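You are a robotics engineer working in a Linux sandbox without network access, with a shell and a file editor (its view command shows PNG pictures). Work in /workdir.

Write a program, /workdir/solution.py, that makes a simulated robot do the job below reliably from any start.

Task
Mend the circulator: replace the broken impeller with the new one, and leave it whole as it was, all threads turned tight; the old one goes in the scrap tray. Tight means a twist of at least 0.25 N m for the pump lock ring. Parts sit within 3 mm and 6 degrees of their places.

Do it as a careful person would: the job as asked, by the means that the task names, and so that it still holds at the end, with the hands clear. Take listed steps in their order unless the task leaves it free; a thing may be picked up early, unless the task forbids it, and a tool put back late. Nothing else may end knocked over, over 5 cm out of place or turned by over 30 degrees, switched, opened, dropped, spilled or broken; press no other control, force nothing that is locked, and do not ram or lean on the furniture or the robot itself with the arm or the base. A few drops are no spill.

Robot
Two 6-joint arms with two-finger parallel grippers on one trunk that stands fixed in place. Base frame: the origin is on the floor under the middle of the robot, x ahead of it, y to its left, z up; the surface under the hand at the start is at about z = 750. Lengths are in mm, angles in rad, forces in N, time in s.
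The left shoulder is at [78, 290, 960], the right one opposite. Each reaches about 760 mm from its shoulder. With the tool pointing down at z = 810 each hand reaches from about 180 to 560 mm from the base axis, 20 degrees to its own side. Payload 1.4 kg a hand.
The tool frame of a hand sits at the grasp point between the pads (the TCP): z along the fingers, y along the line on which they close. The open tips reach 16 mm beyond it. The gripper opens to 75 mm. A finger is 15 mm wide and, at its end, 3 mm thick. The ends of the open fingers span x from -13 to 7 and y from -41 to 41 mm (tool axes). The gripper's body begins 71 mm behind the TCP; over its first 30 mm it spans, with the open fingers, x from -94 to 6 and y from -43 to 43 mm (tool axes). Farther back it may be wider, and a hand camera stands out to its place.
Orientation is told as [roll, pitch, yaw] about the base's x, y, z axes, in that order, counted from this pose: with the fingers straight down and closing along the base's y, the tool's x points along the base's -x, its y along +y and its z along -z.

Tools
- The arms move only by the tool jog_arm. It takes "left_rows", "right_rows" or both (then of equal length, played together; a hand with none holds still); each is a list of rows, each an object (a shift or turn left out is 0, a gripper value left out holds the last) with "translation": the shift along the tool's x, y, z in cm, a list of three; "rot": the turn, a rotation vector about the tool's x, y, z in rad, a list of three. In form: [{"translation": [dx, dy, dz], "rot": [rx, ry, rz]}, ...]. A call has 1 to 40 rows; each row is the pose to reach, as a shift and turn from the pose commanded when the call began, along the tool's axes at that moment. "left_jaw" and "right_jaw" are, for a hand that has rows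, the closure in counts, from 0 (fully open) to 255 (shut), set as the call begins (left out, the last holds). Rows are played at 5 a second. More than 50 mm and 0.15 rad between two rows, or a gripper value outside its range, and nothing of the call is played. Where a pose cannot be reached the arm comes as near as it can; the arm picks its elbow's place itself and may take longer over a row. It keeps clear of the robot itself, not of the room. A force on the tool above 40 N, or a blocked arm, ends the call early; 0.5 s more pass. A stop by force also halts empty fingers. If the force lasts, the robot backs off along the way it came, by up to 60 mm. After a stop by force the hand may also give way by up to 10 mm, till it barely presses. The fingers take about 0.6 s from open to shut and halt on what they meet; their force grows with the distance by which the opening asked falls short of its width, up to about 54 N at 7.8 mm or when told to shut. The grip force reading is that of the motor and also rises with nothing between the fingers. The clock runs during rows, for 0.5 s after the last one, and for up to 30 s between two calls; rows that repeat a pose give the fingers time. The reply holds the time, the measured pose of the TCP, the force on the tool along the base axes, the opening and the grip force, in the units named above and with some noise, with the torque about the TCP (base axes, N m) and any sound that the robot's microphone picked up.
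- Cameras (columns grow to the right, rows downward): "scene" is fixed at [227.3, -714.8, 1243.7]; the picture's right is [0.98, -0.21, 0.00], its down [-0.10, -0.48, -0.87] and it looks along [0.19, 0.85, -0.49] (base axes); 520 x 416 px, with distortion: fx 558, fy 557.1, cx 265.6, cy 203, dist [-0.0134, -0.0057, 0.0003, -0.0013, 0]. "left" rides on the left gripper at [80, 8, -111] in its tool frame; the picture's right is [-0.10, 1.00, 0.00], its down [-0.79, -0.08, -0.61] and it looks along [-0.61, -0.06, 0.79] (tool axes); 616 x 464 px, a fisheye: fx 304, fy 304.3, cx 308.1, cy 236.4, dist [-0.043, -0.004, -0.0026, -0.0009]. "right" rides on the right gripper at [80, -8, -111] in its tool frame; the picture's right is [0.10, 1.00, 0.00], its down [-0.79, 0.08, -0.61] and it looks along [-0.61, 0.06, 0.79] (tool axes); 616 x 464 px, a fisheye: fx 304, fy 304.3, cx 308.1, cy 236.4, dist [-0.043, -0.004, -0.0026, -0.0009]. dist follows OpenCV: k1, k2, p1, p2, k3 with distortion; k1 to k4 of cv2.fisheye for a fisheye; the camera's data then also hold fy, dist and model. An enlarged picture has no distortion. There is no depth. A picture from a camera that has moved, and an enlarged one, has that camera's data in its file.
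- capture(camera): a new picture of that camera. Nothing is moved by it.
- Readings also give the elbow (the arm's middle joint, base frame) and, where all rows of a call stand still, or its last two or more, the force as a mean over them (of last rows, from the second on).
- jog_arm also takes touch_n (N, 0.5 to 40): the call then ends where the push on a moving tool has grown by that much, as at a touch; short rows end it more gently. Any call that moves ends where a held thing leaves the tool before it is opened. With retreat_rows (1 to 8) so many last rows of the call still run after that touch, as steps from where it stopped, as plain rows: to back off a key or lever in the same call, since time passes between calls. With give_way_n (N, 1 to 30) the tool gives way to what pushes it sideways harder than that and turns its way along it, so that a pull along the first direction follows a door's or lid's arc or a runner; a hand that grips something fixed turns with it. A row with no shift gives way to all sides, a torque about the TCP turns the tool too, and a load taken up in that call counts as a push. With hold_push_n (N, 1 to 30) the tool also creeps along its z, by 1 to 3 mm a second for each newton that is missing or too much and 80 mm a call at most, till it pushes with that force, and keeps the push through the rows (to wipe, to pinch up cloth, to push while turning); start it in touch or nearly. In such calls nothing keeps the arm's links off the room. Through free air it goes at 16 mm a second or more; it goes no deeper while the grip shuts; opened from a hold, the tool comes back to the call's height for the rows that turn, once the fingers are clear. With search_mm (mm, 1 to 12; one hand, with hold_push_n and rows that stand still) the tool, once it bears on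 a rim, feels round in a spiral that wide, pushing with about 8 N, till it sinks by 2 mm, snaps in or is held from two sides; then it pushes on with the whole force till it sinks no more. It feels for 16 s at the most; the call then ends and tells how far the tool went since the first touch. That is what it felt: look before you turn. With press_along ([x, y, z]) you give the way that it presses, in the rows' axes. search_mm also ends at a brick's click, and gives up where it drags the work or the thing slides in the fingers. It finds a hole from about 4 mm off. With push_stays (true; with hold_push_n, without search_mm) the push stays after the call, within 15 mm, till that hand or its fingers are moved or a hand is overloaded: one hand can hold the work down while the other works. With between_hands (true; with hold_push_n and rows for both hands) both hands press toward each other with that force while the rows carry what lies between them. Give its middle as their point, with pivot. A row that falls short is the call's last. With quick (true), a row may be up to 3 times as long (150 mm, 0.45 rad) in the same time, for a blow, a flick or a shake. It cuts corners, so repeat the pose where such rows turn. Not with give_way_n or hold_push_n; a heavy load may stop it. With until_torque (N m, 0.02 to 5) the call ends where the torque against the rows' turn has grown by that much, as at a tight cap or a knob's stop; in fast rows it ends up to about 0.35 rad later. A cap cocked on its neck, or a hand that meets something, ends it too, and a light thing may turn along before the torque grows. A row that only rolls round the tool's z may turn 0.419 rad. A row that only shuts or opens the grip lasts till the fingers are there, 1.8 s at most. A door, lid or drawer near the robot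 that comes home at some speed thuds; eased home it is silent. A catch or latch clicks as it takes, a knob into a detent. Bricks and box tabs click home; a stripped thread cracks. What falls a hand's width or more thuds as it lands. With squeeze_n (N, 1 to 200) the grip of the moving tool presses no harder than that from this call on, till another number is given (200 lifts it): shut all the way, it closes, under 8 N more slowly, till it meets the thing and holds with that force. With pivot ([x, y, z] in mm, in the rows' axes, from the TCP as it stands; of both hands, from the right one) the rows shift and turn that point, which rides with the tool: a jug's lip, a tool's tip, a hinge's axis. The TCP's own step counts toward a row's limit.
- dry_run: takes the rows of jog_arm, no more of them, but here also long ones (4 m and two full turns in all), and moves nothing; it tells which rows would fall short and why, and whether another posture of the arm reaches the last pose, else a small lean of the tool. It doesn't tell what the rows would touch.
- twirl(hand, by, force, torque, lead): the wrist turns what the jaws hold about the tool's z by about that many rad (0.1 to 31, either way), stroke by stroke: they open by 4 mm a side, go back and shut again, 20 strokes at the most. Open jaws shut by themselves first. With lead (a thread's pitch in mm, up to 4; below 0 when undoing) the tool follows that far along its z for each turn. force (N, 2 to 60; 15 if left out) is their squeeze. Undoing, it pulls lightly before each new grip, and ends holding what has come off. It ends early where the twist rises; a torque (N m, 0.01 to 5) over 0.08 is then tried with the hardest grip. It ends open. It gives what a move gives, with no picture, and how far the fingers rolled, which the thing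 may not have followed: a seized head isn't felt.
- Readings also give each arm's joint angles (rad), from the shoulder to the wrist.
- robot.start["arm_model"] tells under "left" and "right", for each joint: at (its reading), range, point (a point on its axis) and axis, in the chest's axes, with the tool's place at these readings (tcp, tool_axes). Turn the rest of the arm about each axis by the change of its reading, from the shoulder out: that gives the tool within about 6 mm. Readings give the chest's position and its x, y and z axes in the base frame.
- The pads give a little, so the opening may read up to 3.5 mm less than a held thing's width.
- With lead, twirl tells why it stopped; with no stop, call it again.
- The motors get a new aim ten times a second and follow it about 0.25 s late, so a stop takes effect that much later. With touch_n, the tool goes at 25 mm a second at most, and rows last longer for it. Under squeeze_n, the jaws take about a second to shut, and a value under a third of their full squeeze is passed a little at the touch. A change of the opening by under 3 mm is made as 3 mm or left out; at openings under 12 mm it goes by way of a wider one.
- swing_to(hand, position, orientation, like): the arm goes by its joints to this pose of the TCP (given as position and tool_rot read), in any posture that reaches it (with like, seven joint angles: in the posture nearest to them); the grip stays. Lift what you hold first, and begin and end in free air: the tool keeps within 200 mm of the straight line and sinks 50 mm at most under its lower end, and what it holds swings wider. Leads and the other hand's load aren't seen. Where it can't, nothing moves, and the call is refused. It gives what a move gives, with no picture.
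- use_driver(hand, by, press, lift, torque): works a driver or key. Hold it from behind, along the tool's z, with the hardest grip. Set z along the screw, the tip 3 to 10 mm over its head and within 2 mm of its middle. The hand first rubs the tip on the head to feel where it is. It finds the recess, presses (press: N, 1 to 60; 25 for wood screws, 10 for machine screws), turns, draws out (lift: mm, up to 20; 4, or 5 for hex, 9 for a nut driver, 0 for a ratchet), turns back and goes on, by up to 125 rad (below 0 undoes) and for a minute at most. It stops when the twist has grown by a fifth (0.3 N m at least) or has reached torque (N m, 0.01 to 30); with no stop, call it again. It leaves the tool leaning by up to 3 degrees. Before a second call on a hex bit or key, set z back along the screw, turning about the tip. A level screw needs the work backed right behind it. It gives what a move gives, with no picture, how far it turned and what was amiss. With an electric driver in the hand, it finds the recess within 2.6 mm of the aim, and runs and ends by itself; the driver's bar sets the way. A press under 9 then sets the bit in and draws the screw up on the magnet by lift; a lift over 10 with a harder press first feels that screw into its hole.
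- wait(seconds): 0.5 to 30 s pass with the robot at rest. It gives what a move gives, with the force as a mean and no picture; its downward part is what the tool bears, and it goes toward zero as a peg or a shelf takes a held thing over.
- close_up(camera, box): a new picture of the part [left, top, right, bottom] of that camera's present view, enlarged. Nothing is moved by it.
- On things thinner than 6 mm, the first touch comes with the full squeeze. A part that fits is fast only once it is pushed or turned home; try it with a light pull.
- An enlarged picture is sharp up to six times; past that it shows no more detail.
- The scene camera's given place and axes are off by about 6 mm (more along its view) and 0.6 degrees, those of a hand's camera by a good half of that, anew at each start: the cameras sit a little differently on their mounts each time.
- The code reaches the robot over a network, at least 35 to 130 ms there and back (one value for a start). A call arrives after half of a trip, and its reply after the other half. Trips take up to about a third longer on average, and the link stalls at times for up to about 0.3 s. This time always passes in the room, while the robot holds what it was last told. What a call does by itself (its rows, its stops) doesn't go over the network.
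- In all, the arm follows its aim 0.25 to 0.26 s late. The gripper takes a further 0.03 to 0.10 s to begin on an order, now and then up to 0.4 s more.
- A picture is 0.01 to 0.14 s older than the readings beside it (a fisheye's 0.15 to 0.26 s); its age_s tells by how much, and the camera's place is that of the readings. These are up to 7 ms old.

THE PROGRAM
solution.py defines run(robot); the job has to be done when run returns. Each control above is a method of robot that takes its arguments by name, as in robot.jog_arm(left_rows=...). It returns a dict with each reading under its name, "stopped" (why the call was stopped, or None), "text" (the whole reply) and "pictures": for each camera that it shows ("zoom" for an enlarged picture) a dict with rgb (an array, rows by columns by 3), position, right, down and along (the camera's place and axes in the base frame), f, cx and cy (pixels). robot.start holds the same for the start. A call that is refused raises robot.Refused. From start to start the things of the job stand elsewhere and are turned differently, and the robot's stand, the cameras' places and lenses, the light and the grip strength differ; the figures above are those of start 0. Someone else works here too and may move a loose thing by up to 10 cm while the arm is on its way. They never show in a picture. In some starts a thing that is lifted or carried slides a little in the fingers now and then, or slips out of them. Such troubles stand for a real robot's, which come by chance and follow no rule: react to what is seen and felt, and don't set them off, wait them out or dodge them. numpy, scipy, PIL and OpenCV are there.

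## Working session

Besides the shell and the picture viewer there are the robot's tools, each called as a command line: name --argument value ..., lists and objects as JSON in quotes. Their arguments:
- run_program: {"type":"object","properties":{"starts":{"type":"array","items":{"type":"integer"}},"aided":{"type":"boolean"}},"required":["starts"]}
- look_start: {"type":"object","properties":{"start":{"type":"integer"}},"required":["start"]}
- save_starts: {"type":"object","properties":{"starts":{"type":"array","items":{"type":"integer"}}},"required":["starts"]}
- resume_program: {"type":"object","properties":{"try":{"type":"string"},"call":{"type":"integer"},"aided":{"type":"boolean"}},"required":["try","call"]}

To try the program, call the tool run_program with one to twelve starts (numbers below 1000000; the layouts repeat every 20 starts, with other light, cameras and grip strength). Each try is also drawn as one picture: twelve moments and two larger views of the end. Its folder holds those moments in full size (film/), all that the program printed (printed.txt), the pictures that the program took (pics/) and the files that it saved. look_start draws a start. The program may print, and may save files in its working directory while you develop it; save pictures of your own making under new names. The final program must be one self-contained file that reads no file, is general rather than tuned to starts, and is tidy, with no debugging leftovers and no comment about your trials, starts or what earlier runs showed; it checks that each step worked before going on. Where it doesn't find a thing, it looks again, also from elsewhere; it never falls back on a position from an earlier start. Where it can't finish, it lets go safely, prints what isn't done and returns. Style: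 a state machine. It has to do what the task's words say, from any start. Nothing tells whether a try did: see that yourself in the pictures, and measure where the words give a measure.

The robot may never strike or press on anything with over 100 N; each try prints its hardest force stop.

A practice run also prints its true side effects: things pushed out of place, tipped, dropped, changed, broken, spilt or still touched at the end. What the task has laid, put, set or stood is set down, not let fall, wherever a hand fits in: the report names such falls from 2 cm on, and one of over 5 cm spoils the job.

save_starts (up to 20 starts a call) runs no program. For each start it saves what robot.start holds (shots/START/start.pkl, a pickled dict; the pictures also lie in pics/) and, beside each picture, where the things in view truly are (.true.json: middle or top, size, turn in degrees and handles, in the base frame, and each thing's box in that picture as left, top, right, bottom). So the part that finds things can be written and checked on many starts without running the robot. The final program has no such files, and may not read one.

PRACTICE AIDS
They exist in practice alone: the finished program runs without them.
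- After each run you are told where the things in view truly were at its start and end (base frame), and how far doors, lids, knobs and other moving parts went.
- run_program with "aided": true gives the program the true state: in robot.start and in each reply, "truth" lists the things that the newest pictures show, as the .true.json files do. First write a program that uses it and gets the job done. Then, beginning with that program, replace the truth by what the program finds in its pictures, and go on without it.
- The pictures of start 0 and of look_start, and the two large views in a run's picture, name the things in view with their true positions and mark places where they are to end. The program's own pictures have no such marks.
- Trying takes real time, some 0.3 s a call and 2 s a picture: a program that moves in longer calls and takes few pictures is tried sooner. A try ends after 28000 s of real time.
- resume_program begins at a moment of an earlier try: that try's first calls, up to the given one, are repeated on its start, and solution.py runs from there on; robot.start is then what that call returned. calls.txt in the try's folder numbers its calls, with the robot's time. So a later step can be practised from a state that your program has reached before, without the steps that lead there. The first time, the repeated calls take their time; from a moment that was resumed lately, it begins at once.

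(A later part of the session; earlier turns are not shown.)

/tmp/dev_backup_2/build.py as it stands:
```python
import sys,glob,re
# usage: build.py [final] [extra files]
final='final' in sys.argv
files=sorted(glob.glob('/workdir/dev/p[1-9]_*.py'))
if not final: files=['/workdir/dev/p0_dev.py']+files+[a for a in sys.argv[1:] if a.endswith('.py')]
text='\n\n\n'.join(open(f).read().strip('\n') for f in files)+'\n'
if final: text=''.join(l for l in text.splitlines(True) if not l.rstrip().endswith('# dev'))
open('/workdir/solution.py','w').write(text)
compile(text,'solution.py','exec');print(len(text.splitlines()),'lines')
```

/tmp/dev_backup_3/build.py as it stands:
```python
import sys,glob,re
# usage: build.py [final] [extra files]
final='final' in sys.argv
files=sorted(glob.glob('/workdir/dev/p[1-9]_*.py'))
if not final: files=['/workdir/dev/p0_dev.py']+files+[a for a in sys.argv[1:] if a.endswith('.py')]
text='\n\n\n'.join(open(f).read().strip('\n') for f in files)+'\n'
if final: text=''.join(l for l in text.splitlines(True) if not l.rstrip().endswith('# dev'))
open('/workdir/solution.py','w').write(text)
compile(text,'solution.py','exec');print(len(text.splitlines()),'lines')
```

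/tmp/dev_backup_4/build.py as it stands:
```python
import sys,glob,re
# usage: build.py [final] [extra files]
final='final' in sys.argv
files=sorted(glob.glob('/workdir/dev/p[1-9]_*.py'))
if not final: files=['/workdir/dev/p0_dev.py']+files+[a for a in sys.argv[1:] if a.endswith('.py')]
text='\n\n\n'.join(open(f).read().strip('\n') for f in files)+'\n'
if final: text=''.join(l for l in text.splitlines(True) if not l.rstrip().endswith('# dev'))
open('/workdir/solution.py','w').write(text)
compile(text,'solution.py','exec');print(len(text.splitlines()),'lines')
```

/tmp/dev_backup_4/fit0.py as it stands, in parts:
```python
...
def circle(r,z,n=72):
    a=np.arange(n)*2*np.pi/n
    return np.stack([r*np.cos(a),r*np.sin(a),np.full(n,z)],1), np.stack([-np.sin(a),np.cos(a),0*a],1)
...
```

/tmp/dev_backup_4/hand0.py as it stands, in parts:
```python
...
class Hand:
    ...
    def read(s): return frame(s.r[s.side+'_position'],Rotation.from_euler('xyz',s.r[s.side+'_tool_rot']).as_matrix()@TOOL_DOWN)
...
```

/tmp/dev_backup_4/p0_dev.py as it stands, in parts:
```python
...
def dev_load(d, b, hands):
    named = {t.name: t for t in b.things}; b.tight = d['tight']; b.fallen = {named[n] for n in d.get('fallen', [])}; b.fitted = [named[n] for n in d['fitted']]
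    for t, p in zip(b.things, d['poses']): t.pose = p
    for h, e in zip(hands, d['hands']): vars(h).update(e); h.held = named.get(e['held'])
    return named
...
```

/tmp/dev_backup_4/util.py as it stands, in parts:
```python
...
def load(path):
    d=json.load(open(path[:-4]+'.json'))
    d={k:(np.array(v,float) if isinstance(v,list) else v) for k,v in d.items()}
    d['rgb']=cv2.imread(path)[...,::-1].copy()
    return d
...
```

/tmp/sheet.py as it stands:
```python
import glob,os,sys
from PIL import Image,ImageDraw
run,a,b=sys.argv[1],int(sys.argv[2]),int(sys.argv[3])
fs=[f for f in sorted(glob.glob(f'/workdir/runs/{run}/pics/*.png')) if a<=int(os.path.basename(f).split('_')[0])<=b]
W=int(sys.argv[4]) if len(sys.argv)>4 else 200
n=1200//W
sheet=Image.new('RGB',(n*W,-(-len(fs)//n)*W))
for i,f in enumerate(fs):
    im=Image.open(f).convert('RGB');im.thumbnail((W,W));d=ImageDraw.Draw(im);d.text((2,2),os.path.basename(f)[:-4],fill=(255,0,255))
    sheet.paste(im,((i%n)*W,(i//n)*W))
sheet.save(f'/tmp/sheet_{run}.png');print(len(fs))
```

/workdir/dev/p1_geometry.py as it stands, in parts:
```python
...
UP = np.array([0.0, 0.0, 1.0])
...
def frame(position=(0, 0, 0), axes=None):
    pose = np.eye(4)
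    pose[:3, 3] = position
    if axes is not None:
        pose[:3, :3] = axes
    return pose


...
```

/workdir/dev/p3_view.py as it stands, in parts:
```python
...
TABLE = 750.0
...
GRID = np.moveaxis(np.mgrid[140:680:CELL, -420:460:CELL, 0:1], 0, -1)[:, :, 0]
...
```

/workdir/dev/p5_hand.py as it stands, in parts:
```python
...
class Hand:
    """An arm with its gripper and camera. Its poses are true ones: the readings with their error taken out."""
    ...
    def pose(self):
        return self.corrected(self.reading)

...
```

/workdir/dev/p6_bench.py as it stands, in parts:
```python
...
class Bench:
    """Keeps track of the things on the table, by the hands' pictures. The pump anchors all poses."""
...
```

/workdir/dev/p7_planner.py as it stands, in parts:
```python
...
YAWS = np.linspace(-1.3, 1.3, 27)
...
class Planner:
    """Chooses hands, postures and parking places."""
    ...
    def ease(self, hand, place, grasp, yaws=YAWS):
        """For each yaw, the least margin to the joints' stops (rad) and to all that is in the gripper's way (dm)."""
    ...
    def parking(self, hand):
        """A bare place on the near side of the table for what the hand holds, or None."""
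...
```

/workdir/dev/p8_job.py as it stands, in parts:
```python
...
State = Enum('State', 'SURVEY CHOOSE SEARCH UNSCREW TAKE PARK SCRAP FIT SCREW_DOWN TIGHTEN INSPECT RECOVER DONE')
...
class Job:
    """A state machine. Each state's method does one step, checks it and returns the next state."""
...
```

View /tmp/sheet_032_start135.png

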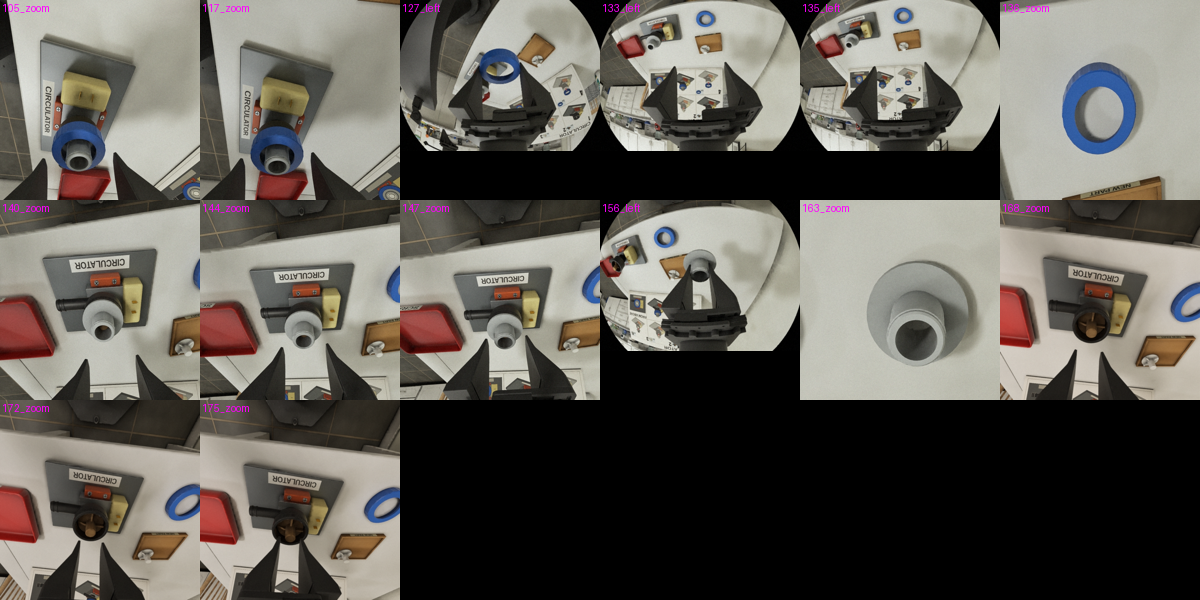

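View /tmp/sheet_032_start130.png

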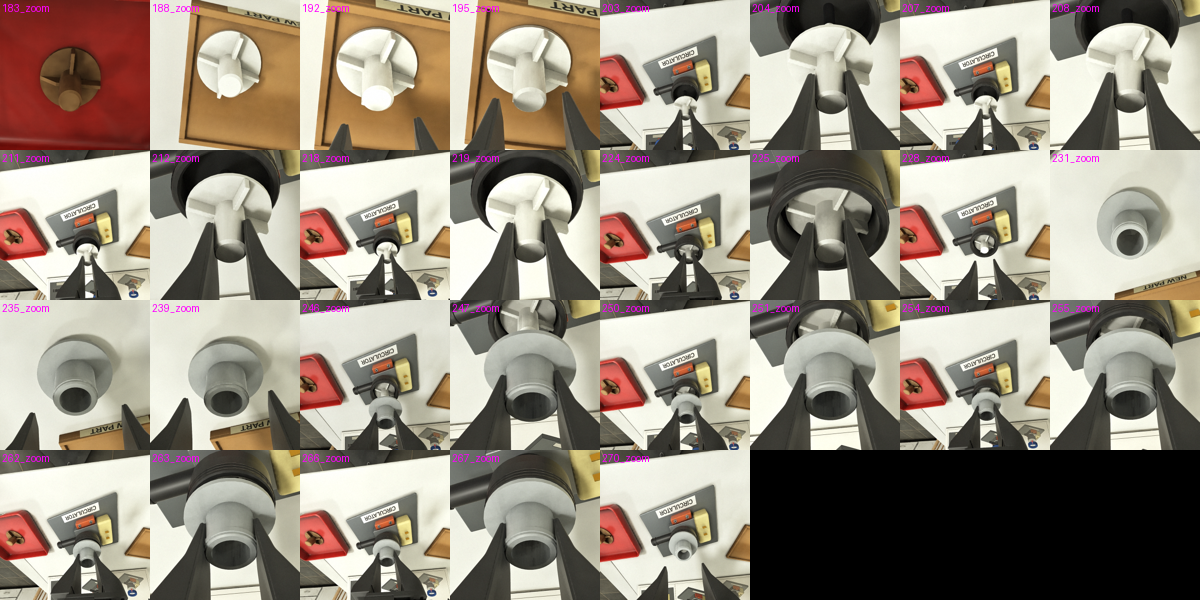

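run_program --starts '[136,137,138,139,140,141,142,143,144,145,146,147]' --aided false

```text
start 136: the program ran to its end; ended at 660 s after 380 calls; force stops 0; side effects: none; picture: runs/033_start136/film.png
truly, at the start (base frame, mm): circulator motor middle [405.0, 21.0, 792.0], turned -94.0 degrees; new impeller middle [446.0, 217.0, 772.0], turned -110.0 degrees; pump cover middle [405.0, 21.0, 841.0], turned -94.0 degrees; pump lock ring middle [405.0, 21.0, 828.0], turned -94.0 degrees; scrap top [443.0, -176.0, 754.0], turned -109.0 degrees; scrap tray middle [443.0, -176.0, 764.0], turned -109.0 degrees; impeller board middle [461.0, 208.0, 755.0], turned -75.0 degrees; circulator leaflet middle [713.0, 96.0, 883.0], turned -85.0 degrees
truly, at the end (base frame, mm): circulator motor middle [405.0, 20.0, 792.0], turned -94.0 degrees; new impeller middle [405.0, 20.0, 828.0], turned -109.0 degrees; pump cover middle [405.0, 21.0, 841.0], turned -94.0 degrees; pump lock ring middle [405.0, 20.0, 828.0], turned 49.0 degrees; broken impeller middle [444.0, -178.0, 768.0], turned -93.0 degrees; scrap top [443.0, -176.0, 754.0], turned -109.0 degrees; scrap tray middle [443.0, -176.0, 764.0], turned -109.0 degrees; impeller board middle [461.0, 208.0, 755.0], turned -75.0 degrees
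truly, parts that move: pizza box lid flap turns from 90 (shut) to 0 (open) degrees: 0 at the start, 0 to 0 on the way, 0 at the end; pizza box lid turns from 90 (shut) to 0 (open) degrees: 0 at the start, 0 to 0 on the way, 0 at the end; pizza box left lid wing turns from 90 (shut) to 0 (open) degrees: 0 at the start, 0 to 0 on the way, 0 at the end
The lock ring is turned to 0.60 N m.
The circulator has its new impeller and is tight; the old one is in the scrap tray.

start 137: the program ran to its end; ended at 742 s after 458 calls; force stops 0; side effects: none; picture: runs/033_start137/film.png
truly, at the start (base frame, mm): circulator motor middle [448.0, -42.0, 792.0], turned -105.0 degrees; new impeller middle [397.0, 146.0, 772.0], turned 91.0 degrees; pump cover middle [448.0, -42.0, 841.0], turned -105.0 degrees; pump lock ring middle [448.0, -42.0, 828.0], turned -105.0 degrees; scrap top [358.0, -239.0, 754.0], turned -78.0 degrees; scrap tray middle [358.0, -239.0, 764.0], turned -78.0 degrees; impeller board middle [418.0, 140.0, 755.0], turned -82.0 degrees; circulator leaflet middle [648.0, 26.0, 883.0], turned -93.0 degrees
truly, at the end (base frame, mm): circulator motor middle [448.0, -42.0, 792.0], turned -105.0 degrees; new impeller middle [448.0, -43.0, 828.0], turned 69.0 degrees; pump cover middle [449.0, -42.0, 841.0], turned -106.0 degrees; pump lock ring middle [448.0, -42.0, 828.0], turned 136.0 degrees; broken impeller middle [359.0, -236.0, 768.0], turned -106.0 degrees; scrap top [358.0, -239.0, 754.0], turned -78.0 degrees; scrap tray middle [358.0, -239.0, 764.0], turned -78.0 degrees; impeller board middle [418.0, 140.0, 755.0], turned -82.0 degrees
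truly, parts that move: pizza box lid flap turns from 90 (shut) to 0 (open) degrees: 0 at the start, 0 to 0 on the way, 0 at the end; pizza box lid turns from 90 (shut) to 0 (open) degrees: 0 at the start, 0 to 0 on the way, 0 at the end
TAKE: the lock ring has moved
The lock ring is turned to 0.55 N m.
The circulator has its new impeller and is tight; the old one is in the scrap tray.

start 138: the program ran to its end; ended at 639 s after 381 calls; force stops 0; side effects: none; picture: runs/033_start138/film.png
truly, at the start (base frame, mm): circulator motor middle [384.0, 8.0, 792.0], turned -99.0 degrees; new impeller middle [489.0, 190.0, 772.0], turned 153.0 degrees; pump cover middle [384.0, 8.0, 841.0], turned -99.0 degrees; pump lock ring middle [384.0, 8.0, 828.0], turned -99.0 degrees; scrap top [417.0, -177.0, 754.0], turned -89.0 degrees; scrap tray middle [417.0, -177.0, 764.0], turned -89.0 degrees; impeller board middle [466.0, 178.0, 755.0], turned -95.0 degrees; circulator leaflet middle [663.0, 62.0, 883.0], turned -91.0 degrees
truly, at the end (base frame, mm): circulator motor middle [384.0, 8.0, 792.0], turned -99.0 degrees; new impeller middle [384.0, 8.0, 828.0], turned 152.0 degrees; pump cover middle [384.0, 9.0, 841.0], turned -100.0 degrees; pump lock ring middle [384.0, 8.0, 828.0], turned -45.0 degrees; broken impeller middle [417.0, -177.0, 768.0], turned -99.0 degrees; scrap top [417.0, -177.0, 754.0], turned -89.0 degrees; scrap tray middle [417.0, -177.0, 764.0], turned -89.0 degrees; impeller board middle [466.0, 178.0, 755.0], turned -95.0 degrees
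truly, parts that move: pizza box lid flap turns from 90 (shut) to 0 (open) degrees: 0 at the start, 0 to 0 on the way, 0 at the end
TAKE: the new impeller has moved
The lock ring is turned to 0.55 N m.
The circulator has its new impeller and is tight; the old one is in the scrap tray.

start 139: the program ran to its end; ended at 665 s after 401 calls; force stops 0; side effects: none; picture: runs/033_start139/film.png
truly, at the start (base frame, mm): circulator motor middle [419.0, -45.0, 792.0], turned -64.0 degrees; new impeller middle [469.0, 102.0, 772.0], turned 84.0 degrees; pump cover middle [419.0, -45.0, 841.0], turned -64.0 degrees; pump lock ring middle [419.0, -45.0, 828.0], turned -64.0 degrees; scrap top [459.0, -229.0, 754.0], turned -96.0 degrees; scrap tray middle [459.0, -229.0, 764.0], turned -96.0 degrees; impeller board middle [463.0, 121.0, 755.0], turned -87.0 degrees; circulator leaflet middle [713.0, -17.0, 883.0], turned -97.0 degrees
truly, at the end (base frame, mm): circulator motor middle [419.0, -45.0, 792.0], turned -64.0 degrees; new impeller middle [419.0, -46.0, 828.0], turned 73.0 degrees; pump cover middle [419.0, -46.0, 841.0], turned -63.0 degrees; pump lock ring middle [419.0, -45.0, 828.0], turned 108.0 degrees; broken impeller middle [461.0, -231.0, 768.0], turned -65.0 degrees; scrap top [459.0, -229.0, 754.0], turned -96.0 degrees; scrap tray middle [459.0, -229.0, 764.0], turned -96.0 degrees; impeller board middle [463.0, 121.0, 755.0], turned -87.0 degrees
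truly, parts that move: pizza box lid flap turns from 90 (shut) to 0 (open) degrees: 0 at the start, 0 to 0 on the way, 0 at the end
The lock ring is turned to 0.57 N m.
The circulator has its new impeller and is tight; the old one is in the scrap tray.

start 140: the program ran to its end; ended at 759 s after 450 calls; force stops 0; side effects: none; picture: runs/033_start140/film.png
truly, at the start (base frame, mm): circulator motor middle [446.0, -18.0, 792.0], turned -93.0 degrees; new impeller middle [429.0, 208.0, 772.0], turned 146.0 degrees; pump cover middle [446.0, -18.0, 841.0], turned -93.0 degrees; pump lock ring middle [446.0, -18.0, 828.0], turned -93.0 degrees; scrap top [438.0, -187.0, 754.0], turned -84.0 degrees; impeller board middle [414.0, 181.0, 755.0], turned -79.0 degrees; scrap tray middle [438.0, -187.0, 764.0], turned -84.0 degrees; circulator leaflet middle [638.0, 35.0, 883.0], turned -85.0 degrees
truly, at the end (base frame, mm): circulator motor middle [446.0, -18.0, 792.0], turned -93.0 degrees; new impeller middle [447.0, -18.0, 828.0], turned 143.0 degrees; pump cover middle [446.0, -18.0, 841.0], turned -100.0 degrees; pump lock ring middle [446.0, -18.0, 828.0], turned -86.0 degrees; broken impeller middle [439.0, -188.0, 768.0], turned -93.0 degrees; scrap top [438.0, -187.0, 754.0], turned -84.0 degrees; impeller board middle [414.0, 181.0, 755.0], turned -79.0 degrees; scrap tray middle [438.0, -187.0, 764.0], turned -84.0 degrees
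truly, parts that move: pizza box lid flap turns from 90 (shut) to 0 (open) degrees: 0 at the start, 0 to 0 on the way, 0 at the end
The lock ring is turned to 0.68 N m.
The circulator has its new impeller and is tight; the old one is in the scrap tray.

start 141: the program ran to its end; ended at 655 s after 383 calls; force stops 0; side effects: none; picture: runs/033_start141/film.png
truly, at the start (base frame, mm): circulator motor middle [476.0, 117.0, 792.0], turned -82.0 degrees; new impeller middle [459.0, 281.0, 772.0], turned 75.0 degrees; pump cover middle [476.0, 117.0, 841.0], turned -82.0 degrees; pump lock ring middle [476.0, 117.0, 828.0], turned -82.0 degrees; scrap top [416.0, -70.0, 754.0], turned -90.0 degrees; scrap tray middle [416.0, -70.0, 764.0], turned -90.0 degrees; impeller board middle [472.0, 269.0, 755.0], turned -86.0 degrees
truly, at the end (base frame, mm): circulator motor middle [476.0, 117.0, 792.0], turned -83.0 degrees; new impeller middle [476.0, 116.0, 828.0], turned 75.0 degrees; pump cover middle [476.0, 116.0, 841.0], turned -82.0 degrees; pump lock ring middle [476.0, 117.0, 828.0], turned 8.0 degrees; broken impeller middle [417.0, -72.0, 768.0], turned -95.0 degrees; scrap top [416.0, -70.0, 754.0], turned -90.0 degrees; impeller board middle [472.0, 269.0, 755.0], turned -86.0 degrees; scrap tray middle [416.0, -70.0, 764.0], turned -90.0 degrees
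The lock ring is turned to 0.58 N m.
The circulator has its new impeller and is tight; the old one is in the scrap tray.

start 142: the program ran to its end; ended at 713 s after 424 calls; force stops 0; side effects: none; picture: runs/033_start142/film.png
truly, at the start (base frame, mm): circulator motor middle [453.0, -13.0, 792.0], turned -97.0 degrees; new impeller middle [384.0, 154.0, 772.0], turned -23.0 degrees; pump cover middle [453.0, -13.0, 841.0], turned -97.0 degrees; pump lock ring middle [453.0, -13.0, 828.0], turned -97.0 degrees; scrap top [398.0, -193.0, 754.0], turned -80.0 degrees; impeller board middle [369.0, 170.0, 755.0], turned -108.0 degrees; scrap tray middle [398.0, -193.0, 764.0], turned -80.0 degrees; circulator leaflet middle [630.0, 10.0, 883.0], turned -90.0 degrees
truly, at the end (base frame, mm): circulator motor middle [453.0, -12.0, 792.0], turned -97.0 degrees; new impeller middle [453.0, -12.0, 828.0], turned -51.0 degrees; pump cover middle [453.0, -13.0, 841.0], turned -97.0 degrees; pump lock ring middle [453.0, -12.0, 828.0], turned -52.0 degrees; broken impeller middle [397.0, -198.0, 768.0], turned -98.0 degrees; scrap top [398.0, -193.0, 754.0], turned -80.0 degrees; impeller board middle [369.0, 170.0, 755.0], turned -108.0 degrees; scrap tray middle [398.0, -193.0, 764.0], turned -80.0 degrees
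truly, parts that move: pizza box left lid wing turns from 90 (shut) to 0 (open) degrees: 0 at the start, 0 to 0 on the way, 0 at the end; pizza box lid flap turns from 90 (shut) to 0 (open) degrees: 0 at the start, 0 to 0 on the way, 0 at the end; pizza box lid turns from 90 (shut) to 0 (open) degrees: 0 at the start, 0 to 0 on the way, 0 at the end; pizza box back wall turns from 90 (shut) to 0 (open) degrees: -0 at the start, -0 to -0 on the way, -0 at the end
The lock ring is turned to 0.59 N m.
The circulator has its new impeller and is tight; the old one is in the scrap tray.

start 143: the program ran to its end; ended at 675 s after 401 calls; force stops 0; side effects: none; picture: runs/033_start143/film.png
truly, at the start (base frame, mm): circulator motor middle [415.0, -14.0, 792.0], turned -83.0 degrees; new impeller middle [452.0, 173.0, 772.0], turned -102.0 degrees; pump cover middle [415.0, -14.0, 841.0], turned -83.0 degrees; pump lock ring middle [415.0, -14.0, 828.0], turned -83.0 degrees; scrap top [477.0, -192.0, 754.0], turned -89.0 degrees; impeller board middle [469.0, 170.0, 755.0], turned -91.0 degrees; scrap tray middle [477.0, -192.0, 764.0], turned -89.0 degrees; circulator leaflet middle [684.0, 131.0, 883.0], turned -83.0 degrees
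truly, at the end (base frame, mm): circulator motor middle [414.0, -14.0, 792.0], turned -83.0 degrees; new impeller middle [414.0, -13.0, 828.0], turned -102.0 degrees; pump cover middle [414.0, -13.0, 841.0], turned -82.0 degrees; pump lock ring middle [414.0, -14.0, 828.0], turned 108.0 degrees; broken impeller middle [482.0, -194.0, 768.0], turned -83.0 degrees; scrap top [477.0, -192.0, 754.0], turned -89.0 degrees; scrap tray middle [477.0, -192.0, 764.0], turned -89.0 degrees; impeller board middle [469.0, 170.0, 755.0], turned -91.0 degrees
truly, parts that move: pizza box left lid wing turns from 90 (shut) to 0 (open) degrees: 0 at the start, 0 to 0 on the way, 0 at the end
PARK: no place is free for the cover
The lock ring is turned to 0.56 N m.
The circulator has its new impeller and is tight; the old one is in the scrap tray.

start 144: the program ran to its end; ended at 657 s after 380 calls; force stops 0; side effects: none; picture: runs/033_start144/film.png
truly, at the start (base frame, mm): circulator motor middle [373.0, 4.0, 792.0], turned -97.0 degrees; new impeller middle [374.0, 192.0, 772.0], turned -93.0 degrees; pump cover middle [373.0, 4.0, 841.0], turned -97.0 degrees; pump lock ring middle [373.0, 4.0, 828.0], turned -97.0 degrees; broken impeller middle [373.0, 4.0, 828.0], turned -97.0 degrees; scrap top [420.0, -193.0, 754.0], turned -83.0 degrees; impeller board middle [374.0, 192.0, 755.0], turned -93.0 degrees; scrap tray middle [420.0, -193.0, 764.0], turned -83.0 degrees; circulator leaflet middle [632.0, 66.0, 883.0], turned -88.0 degrees
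truly, at the end (base frame, mm): circulator motor middle [373.0, 4.0, 792.0], turned -98.0 degrees; new impeller middle [372.0, 4.0, 828.0], turned -93.0 degrees; pump cover middle [373.0, 4.0, 841.0], turned -98.0 degrees; pump lock ring middle [373.0, 4.0, 828.0], turned 43.0 degrees; broken impeller middle [425.0, -193.0, 768.0], turned -98.0 degrees; scrap top [420.0, -193.0, 754.0], turned -83.0 degrees; impeller board middle [374.0, 192.0, 755.0], turned -93.0 degrees; scrap tray middle [420.0, -193.0, 764.0], turned -83.0 degrees
The lock ring is turned to 0.68 N m.
The circulator has its new impeller and is tight; the old one is in the scrap tray.

start 145: the program ran to its end; ended at 793 s after 491 calls; force stops 0; side effects: none; picture: runs/033_start145/film.png
truly, at the start (base frame, mm): circulator motor middle [486.0, 34.0, 792.0], turned -87.0 degrees; new impeller middle [428.0, 236.0, 772.0], turned -77.0 degrees; pump cover middle [486.0, 34.0, 841.0], turned -87.0 degrees; pump lock ring middle [486.0, 34.0, 828.0], turned -87.0 degrees; scrap top [384.0, -154.0, 754.0], turned -89.0 degrees; scrap tray middle [384.0, -154.0, 764.0], turned -89.0 degrees; impeller board middle [428.0, 236.0, 755.0], turned -77.0 degrees; circulator leaflet middle [679.0, 73.0, 883.0], turned -93.0 degrees
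truly, at the end (base frame, mm): circulator motor middle [486.0, 34.0, 792.0], turned -87.0 degrees; pump cover middle [486.0, 33.0, 841.0], turned -44.0 degrees; pump lock ring middle [486.0, 34.0, 828.0], turned 35.0 degrees; broken impeller middle [384.0, -154.0, 768.0], turned -98.0 degrees; scrap top [384.0, -154.0, 754.0], turned -89.0 degrees; impeller board middle [428.0, 236.0, 755.0], turned -77.0 degrees; scrap tray middle [384.0, -154.0, 764.0], turned -89.0 degrees
truly, parts that move: pizza box left lid wing turns from 90 (shut) to 0 (open) degrees: 0 at the start, 0 to 0 on the way, 0 at the end; pizza box lid turns from 90 (shut) to 0 (open) degrees: 0 at the start, 0 to 0 on the way, 0 at the end
TAKE: the lock ring has moved
The lock ring is turned to 0.67 N m.
The circulator has its new impeller and is tight; the old one is in the scrap tray.

start 146: the program ran to its end; ended at 681 s after 395 calls; force stops 0; side effects: none; picture: runs/033_start146/film.png
truly, at the start (base frame, mm): circulator motor middle [424.0, -1.0, 792.0], turned -97.0 degrees; new impeller middle [373.0, 179.0, 772.0], turned -132.0 degrees; pump cover middle [424.0, -1.0, 841.0], turned -97.0 degrees; pump lock ring middle [424.0, -1.0, 828.0], turned -97.0 degrees; scrap top [315.0, -186.0, 754.0], turned -82.0 degrees; scrap tray middle [315.0, -186.0, 764.0], turned -82.0 degrees; impeller board middle [362.0, 160.0, 755.0], turned -97.0 degrees; circulator leaflet middle [626.0, 55.0, 883.0], turned -89.0 degrees
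truly, at the end (base frame, mm): circulator motor middle [424.0, 0.0, 792.0], turned -97.0 degrees; new impeller middle [424.0, 0.0, 828.0], turned -132.0 degrees; pump cover middle [423.0, 0.0, 841.0], turned -100.0 degrees; pump lock ring middle [424.0, 0.0, 828.0], turned 85.0 degrees; broken impeller middle [316.0, -189.0, 768.0], turned -142.0 degrees; scrap top [315.0, -186.0, 754.0], turned -82.0 degrees; scrap tray middle [315.0, -186.0, 764.0], turned -82.0 degrees; impeller board middle [362.0, 160.0, 755.0], turned -97.0 degrees
truly, parts that move: pizza box left back ear turns from 90 (shut) to 0 (open) degrees: 0 at the start, 0 to 0 on the way, 0 at the end
The lock ring is turned to 0.60 N m.
The circulator has its new impeller and is tight; the old one is in the scrap tray.

start 147: the program ran to its end; ended at 643 s after 364 calls; force stops 0; side effects: none; picture: runs/033_start147/film.png
truly, at the start (base frame, mm): circulator motor middle [387.0, 99.0, 792.0], turned -97.0 degrees; new impeller middle [425.0, 302.0, 772.0], turned -76.0 degrees; pump cover middle [387.0, 99.0, 841.0], turned -97.0 degrees; pump lock ring middle [387.0, 99.0, 828.0], turned -97.0 degrees; scrap top [401.0, -86.0, 754.0], turned -83.0 degrees; impeller board middle [425.0, 302.0, 755.0], turned -76.0 degrees; scrap tray middle [401.0, -86.0, 764.0], turned -83.0 degrees; circulator leaflet middle [645.0, 142.0, 883.0], turned -104.0 degrees
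truly, at the end (base frame, mm): circulator motor middle [387.0, 99.0, 792.0], turned -97.0 degrees; new impeller middle [387.0, 99.0, 828.0], turned -76.0 degrees; pump cover middle [387.0, 99.0, 841.0], turned -97.0 degrees; pump lock ring middle [387.0, 99.0, 828.0], turned 34.0 degrees; broken impeller middle [411.0, -88.0, 768.0], turned -97.0 degrees; scrap top [401.0, -86.0, 754.0], turned -83.0 degrees; impeller board middle [425.0, 302.0, 755.0], turned -76.0 degrees; scrap tray middle [401.0, -86.0, 764.0], turned -83.0 degrees
The lock ring is turned to 0.59 N m.
The circulator has its new impeller and is tight; the old one is in the scrap tray.
```

```bash
cd /workdir && python3 /tmp/sheet.py 033_start143 0 8 400; mv /tmp/sheet_033_start143.png /tmp/s143a.png; ls runs/033_start143/pics | grep -v zoom | grep png | tr '\n' ' '; python3 /tmp/sheet.py 033_start143 105 175 300; python3 /tmp/sheet.py 033_start145 230 330 150
```

```text
5
000_left.png 000_right.png 000_scene.png 003_right.png 007_left.png 130_right.png 132_right.png 158_right.png 161_right.png 163_right.png 165_right.png 168_right.png 171_right.png 173_right.png 15
36
```

View /tmp/sheet_033_start143.png

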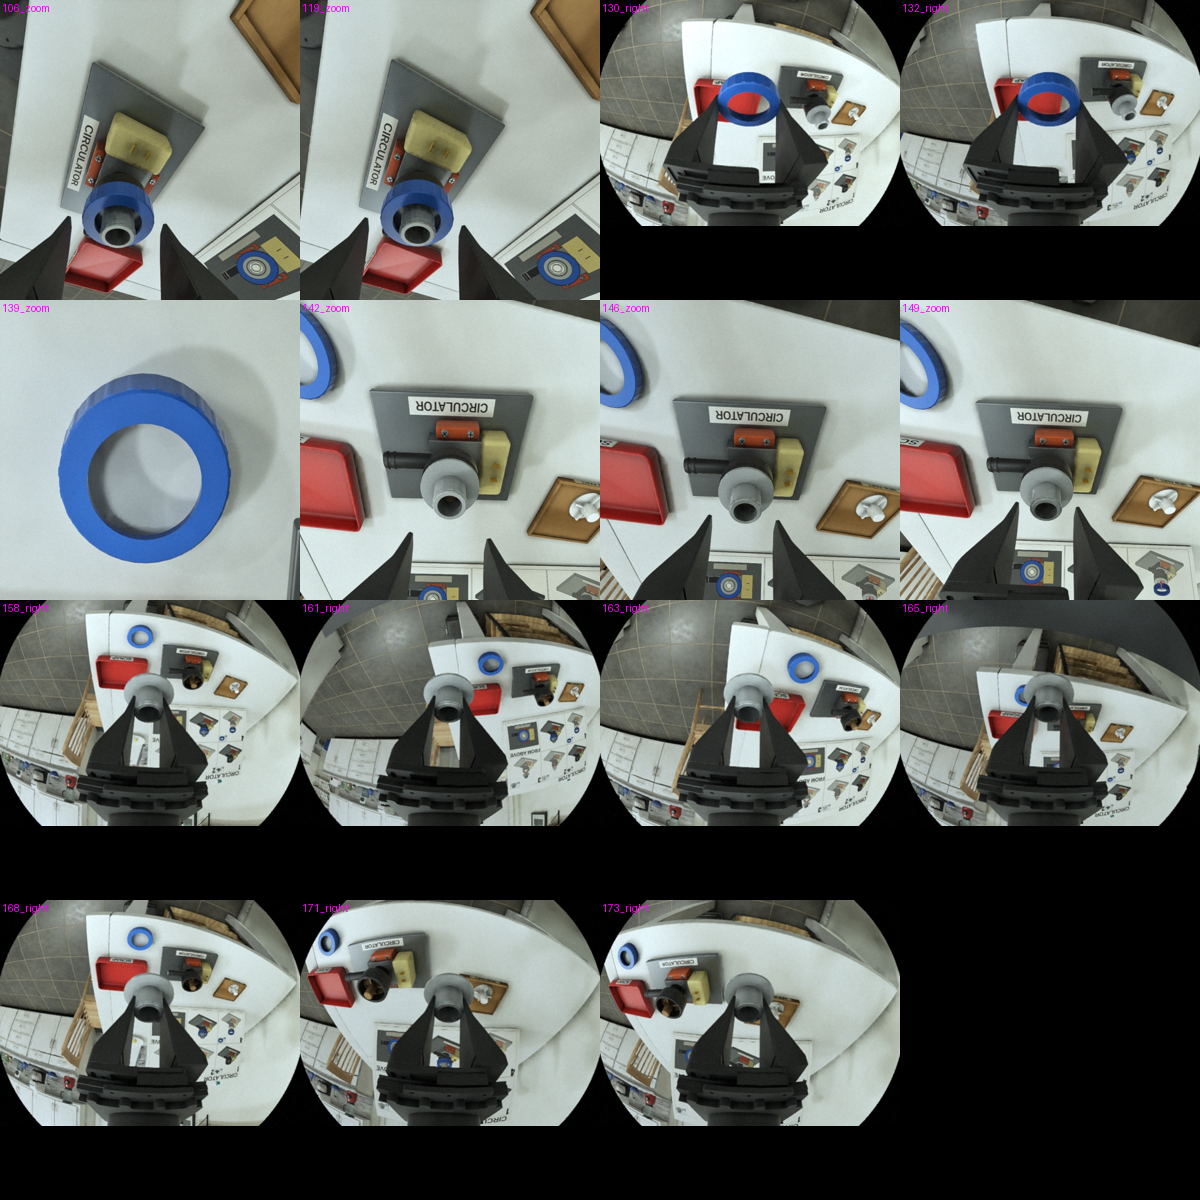

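View /tmp/sheet_033_start145.png

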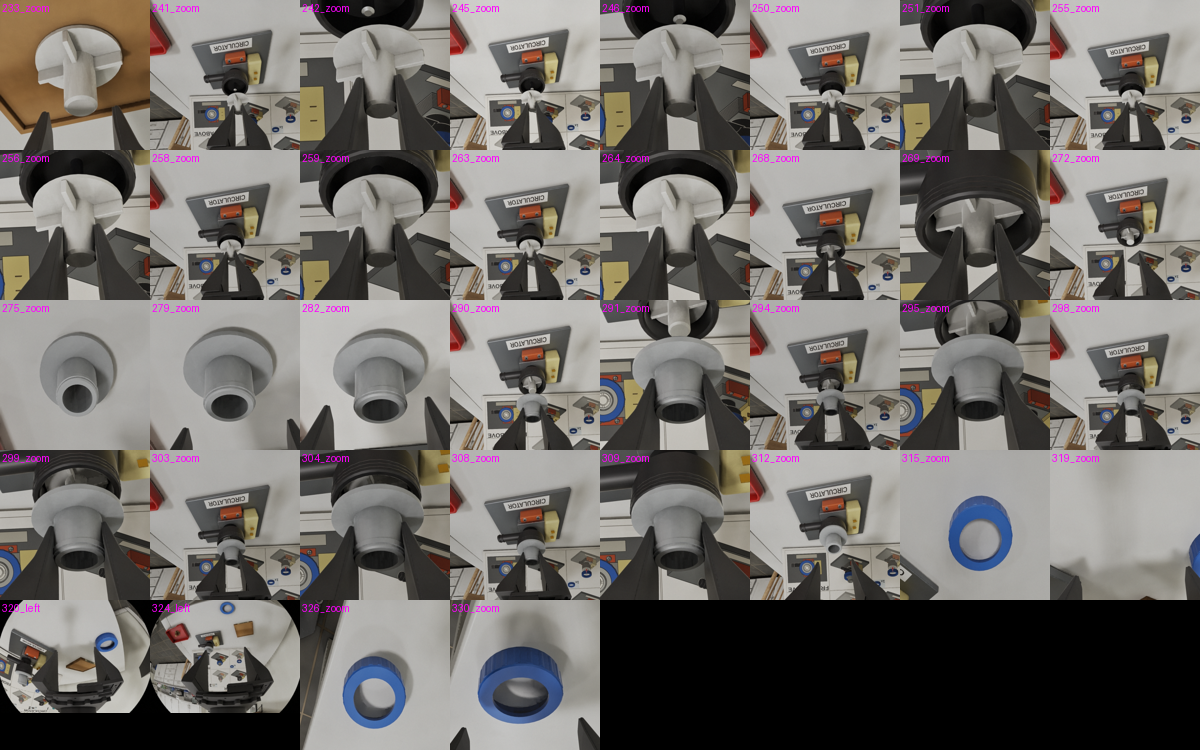

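```bash
cd /workdir && cat > dev/x_stop.py <<'E'
_take = Job.take
def take(self):
    if self.part is self.bench.old:
        return State.DONE
    return _take(self)
Job.take = take
E
python3 dev/build.py dev/x_stop.py; cat dev/lib.py | head -60
```

```text
1478 lines
import sys,os,glob
_here='/workdir/dev/'
def parts(upto=9):
    return [f for f in sorted(glob.glob(_here+'p[0-9]_*.py')) if int(os.path.basename(f)[1])<=upto]
for _f in parts(int(os.environ.get('UPTO',9))): exec(compile(open(_f).read(),_f,'exec'))
exec(open(_here+'util.py').read())
```

run_program --starts '[143]' --aided true

```text
start 143: the program ran to its end; ended at 281 s after 143 calls; force stops 0; side effects: none; picture: runs/034_start143/film.png
truly, at the start (base frame, mm): circulator motor middle [415.0, -14.0, 792.0], turned -83.0 degrees; new impeller middle [452.0, 173.0, 772.0], turned -102.0 degrees; pump cover middle [415.0, -14.0, 841.0], turned -83.0 degrees; pump lock ring middle [415.0, -14.0, 828.0], turned -83.0 degrees; scrap top [477.0, -192.0, 754.0], turned -89.0 degrees; impeller board middle [469.0, 170.0, 755.0], turned -91.0 degrees; scrap tray middle [477.0, -192.0, 764.0], turned -89.0 degrees; circulator leaflet middle [684.0, 131.0, 883.0], turned -83.0 degrees
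truly, at the end (base frame, mm): circulator motor middle [415.0, -14.0, 792.0], turned -83.0 degrees; new impeller middle [452.0, 173.0, 772.0], turned -102.0 degrees; pump cover middle [347.0, 110.0, 767.0], turned -83.0 degrees; pump lock ring middle [353.0, -153.0, 758.0], turned -101.0 degrees; broken impeller middle [415.0, -14.0, 828.0], turned -83.0 degrees; scrap top [477.0, -192.0, 754.0], turned -89.0 degrees; impeller board middle [469.0, 170.0, 755.0], turned -91.0 degrees; circulator leaflet middle [684.0, 131.0, 883.0], turned -83.0 degrees; scrap tray middle [477.0, -192.0, 764.0], turned -89.0 degrees
PARK: no place is free for the cover
The circulator has its new impeller and is tight; the old one is in the scrap tray.
```

```bash
cd /workdir && grep -n "==\|TROUBLE\|plan" runs/034_start143/log.txt | cut -c1-150; cat > /tmp/parkmap.py <<'E'
exec(open('/workdir/dev/lib.py').read())
import sys
run=sys.argv[1]
recs=[]
with open(f'/workdir/runs/{run}/states.pkl','rb') as f:
    while True:
        try: recs.append(pickle.load(f))
        except EOFError: break
tiles=[]
for d in recs:
    if d['state'] not in ('PARK','RECOVER'): continue
    b=Bench();hands=[Hand.__new__(Hand),Hand.__new__(Hand)];named=dev_load(d,b,hands)
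    b.bare=np.unpackbits(d['bare'])[:b.bare.size].reshape(b.bare.shape)>0
    h=hands[d['hand']=='right'];pl=Planner(b,hands)
    if not h.held: continue
    room=b.room(h.held)
    im=np.zeros(room.shape+(3,),np.uint8);im[b.bare]=110;im[room>=h.held.size[0]/2+8]=(200,200,200)
    im=cv2.resize(im,None,fx=3,fy=3,interpolation=0)
    for i in range(0,room.shape[0],3):
        for j in range(0,room.shape[1],3):
            if GRID[i,j,0]<b.pump.pose[0,3]+40:
                m=pl.ease(h,frame(GRID[i,j]+TABLE*UP),h.grasp,YAWS[1::3]).max()
                if m>0.08: cv2.circle(im,(3*j+1,3*i+1),1,(0,255,0),-1)
    p=pl.parking(h)
    if p is not None: cv2.circle(im,(int((p[1,3]+420)/4*3),int((p[0,3]-140)/4*3)),8,(0,0,255),2)
    cv2.putText(im,f"{d['state']} {d['calls']} {h.side} {h.held.name}",(5,15),0,.5,(0,255,255),1)
    tiles.append(im)
if len(tiles)%2: tiles.append(0*tiles[0])
cv2.imwrite('/tmp/parkmap.png',np.vstack([np.hstack(tiles[i:i+2]) for i in range(0,len(tiles),2)]))
E
python3 /tmp/parkmap.py 034_start143
```

```text
1:== SURVEY None call 0 t0
16:== CHOOSE None call 6 t19
17:== UNSCREW lock ring call 6 t19
19:   plan right 0.2 0.0
139:== CHOOSE lock ring call 96 t209
140:== PARK lock ring call 96 t209
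151:== CHOOSE lock ring call 106 t227
152:== TAKE cover call 106 t227
153:   plan right 0.2 0.0
179:== CHOOSE cover call 122 t248
180:== PARK cover call 122 t248
185:   TROUBLE no place is free for the cover
186:== RECOVER cover call 130 t261
190:== CHOOSE cover call 133 t264
191:== PARK cover call 133 t264
202:== CHOOSE cover call 143 t281
203:== TAKE old impeller call 143 t281
```

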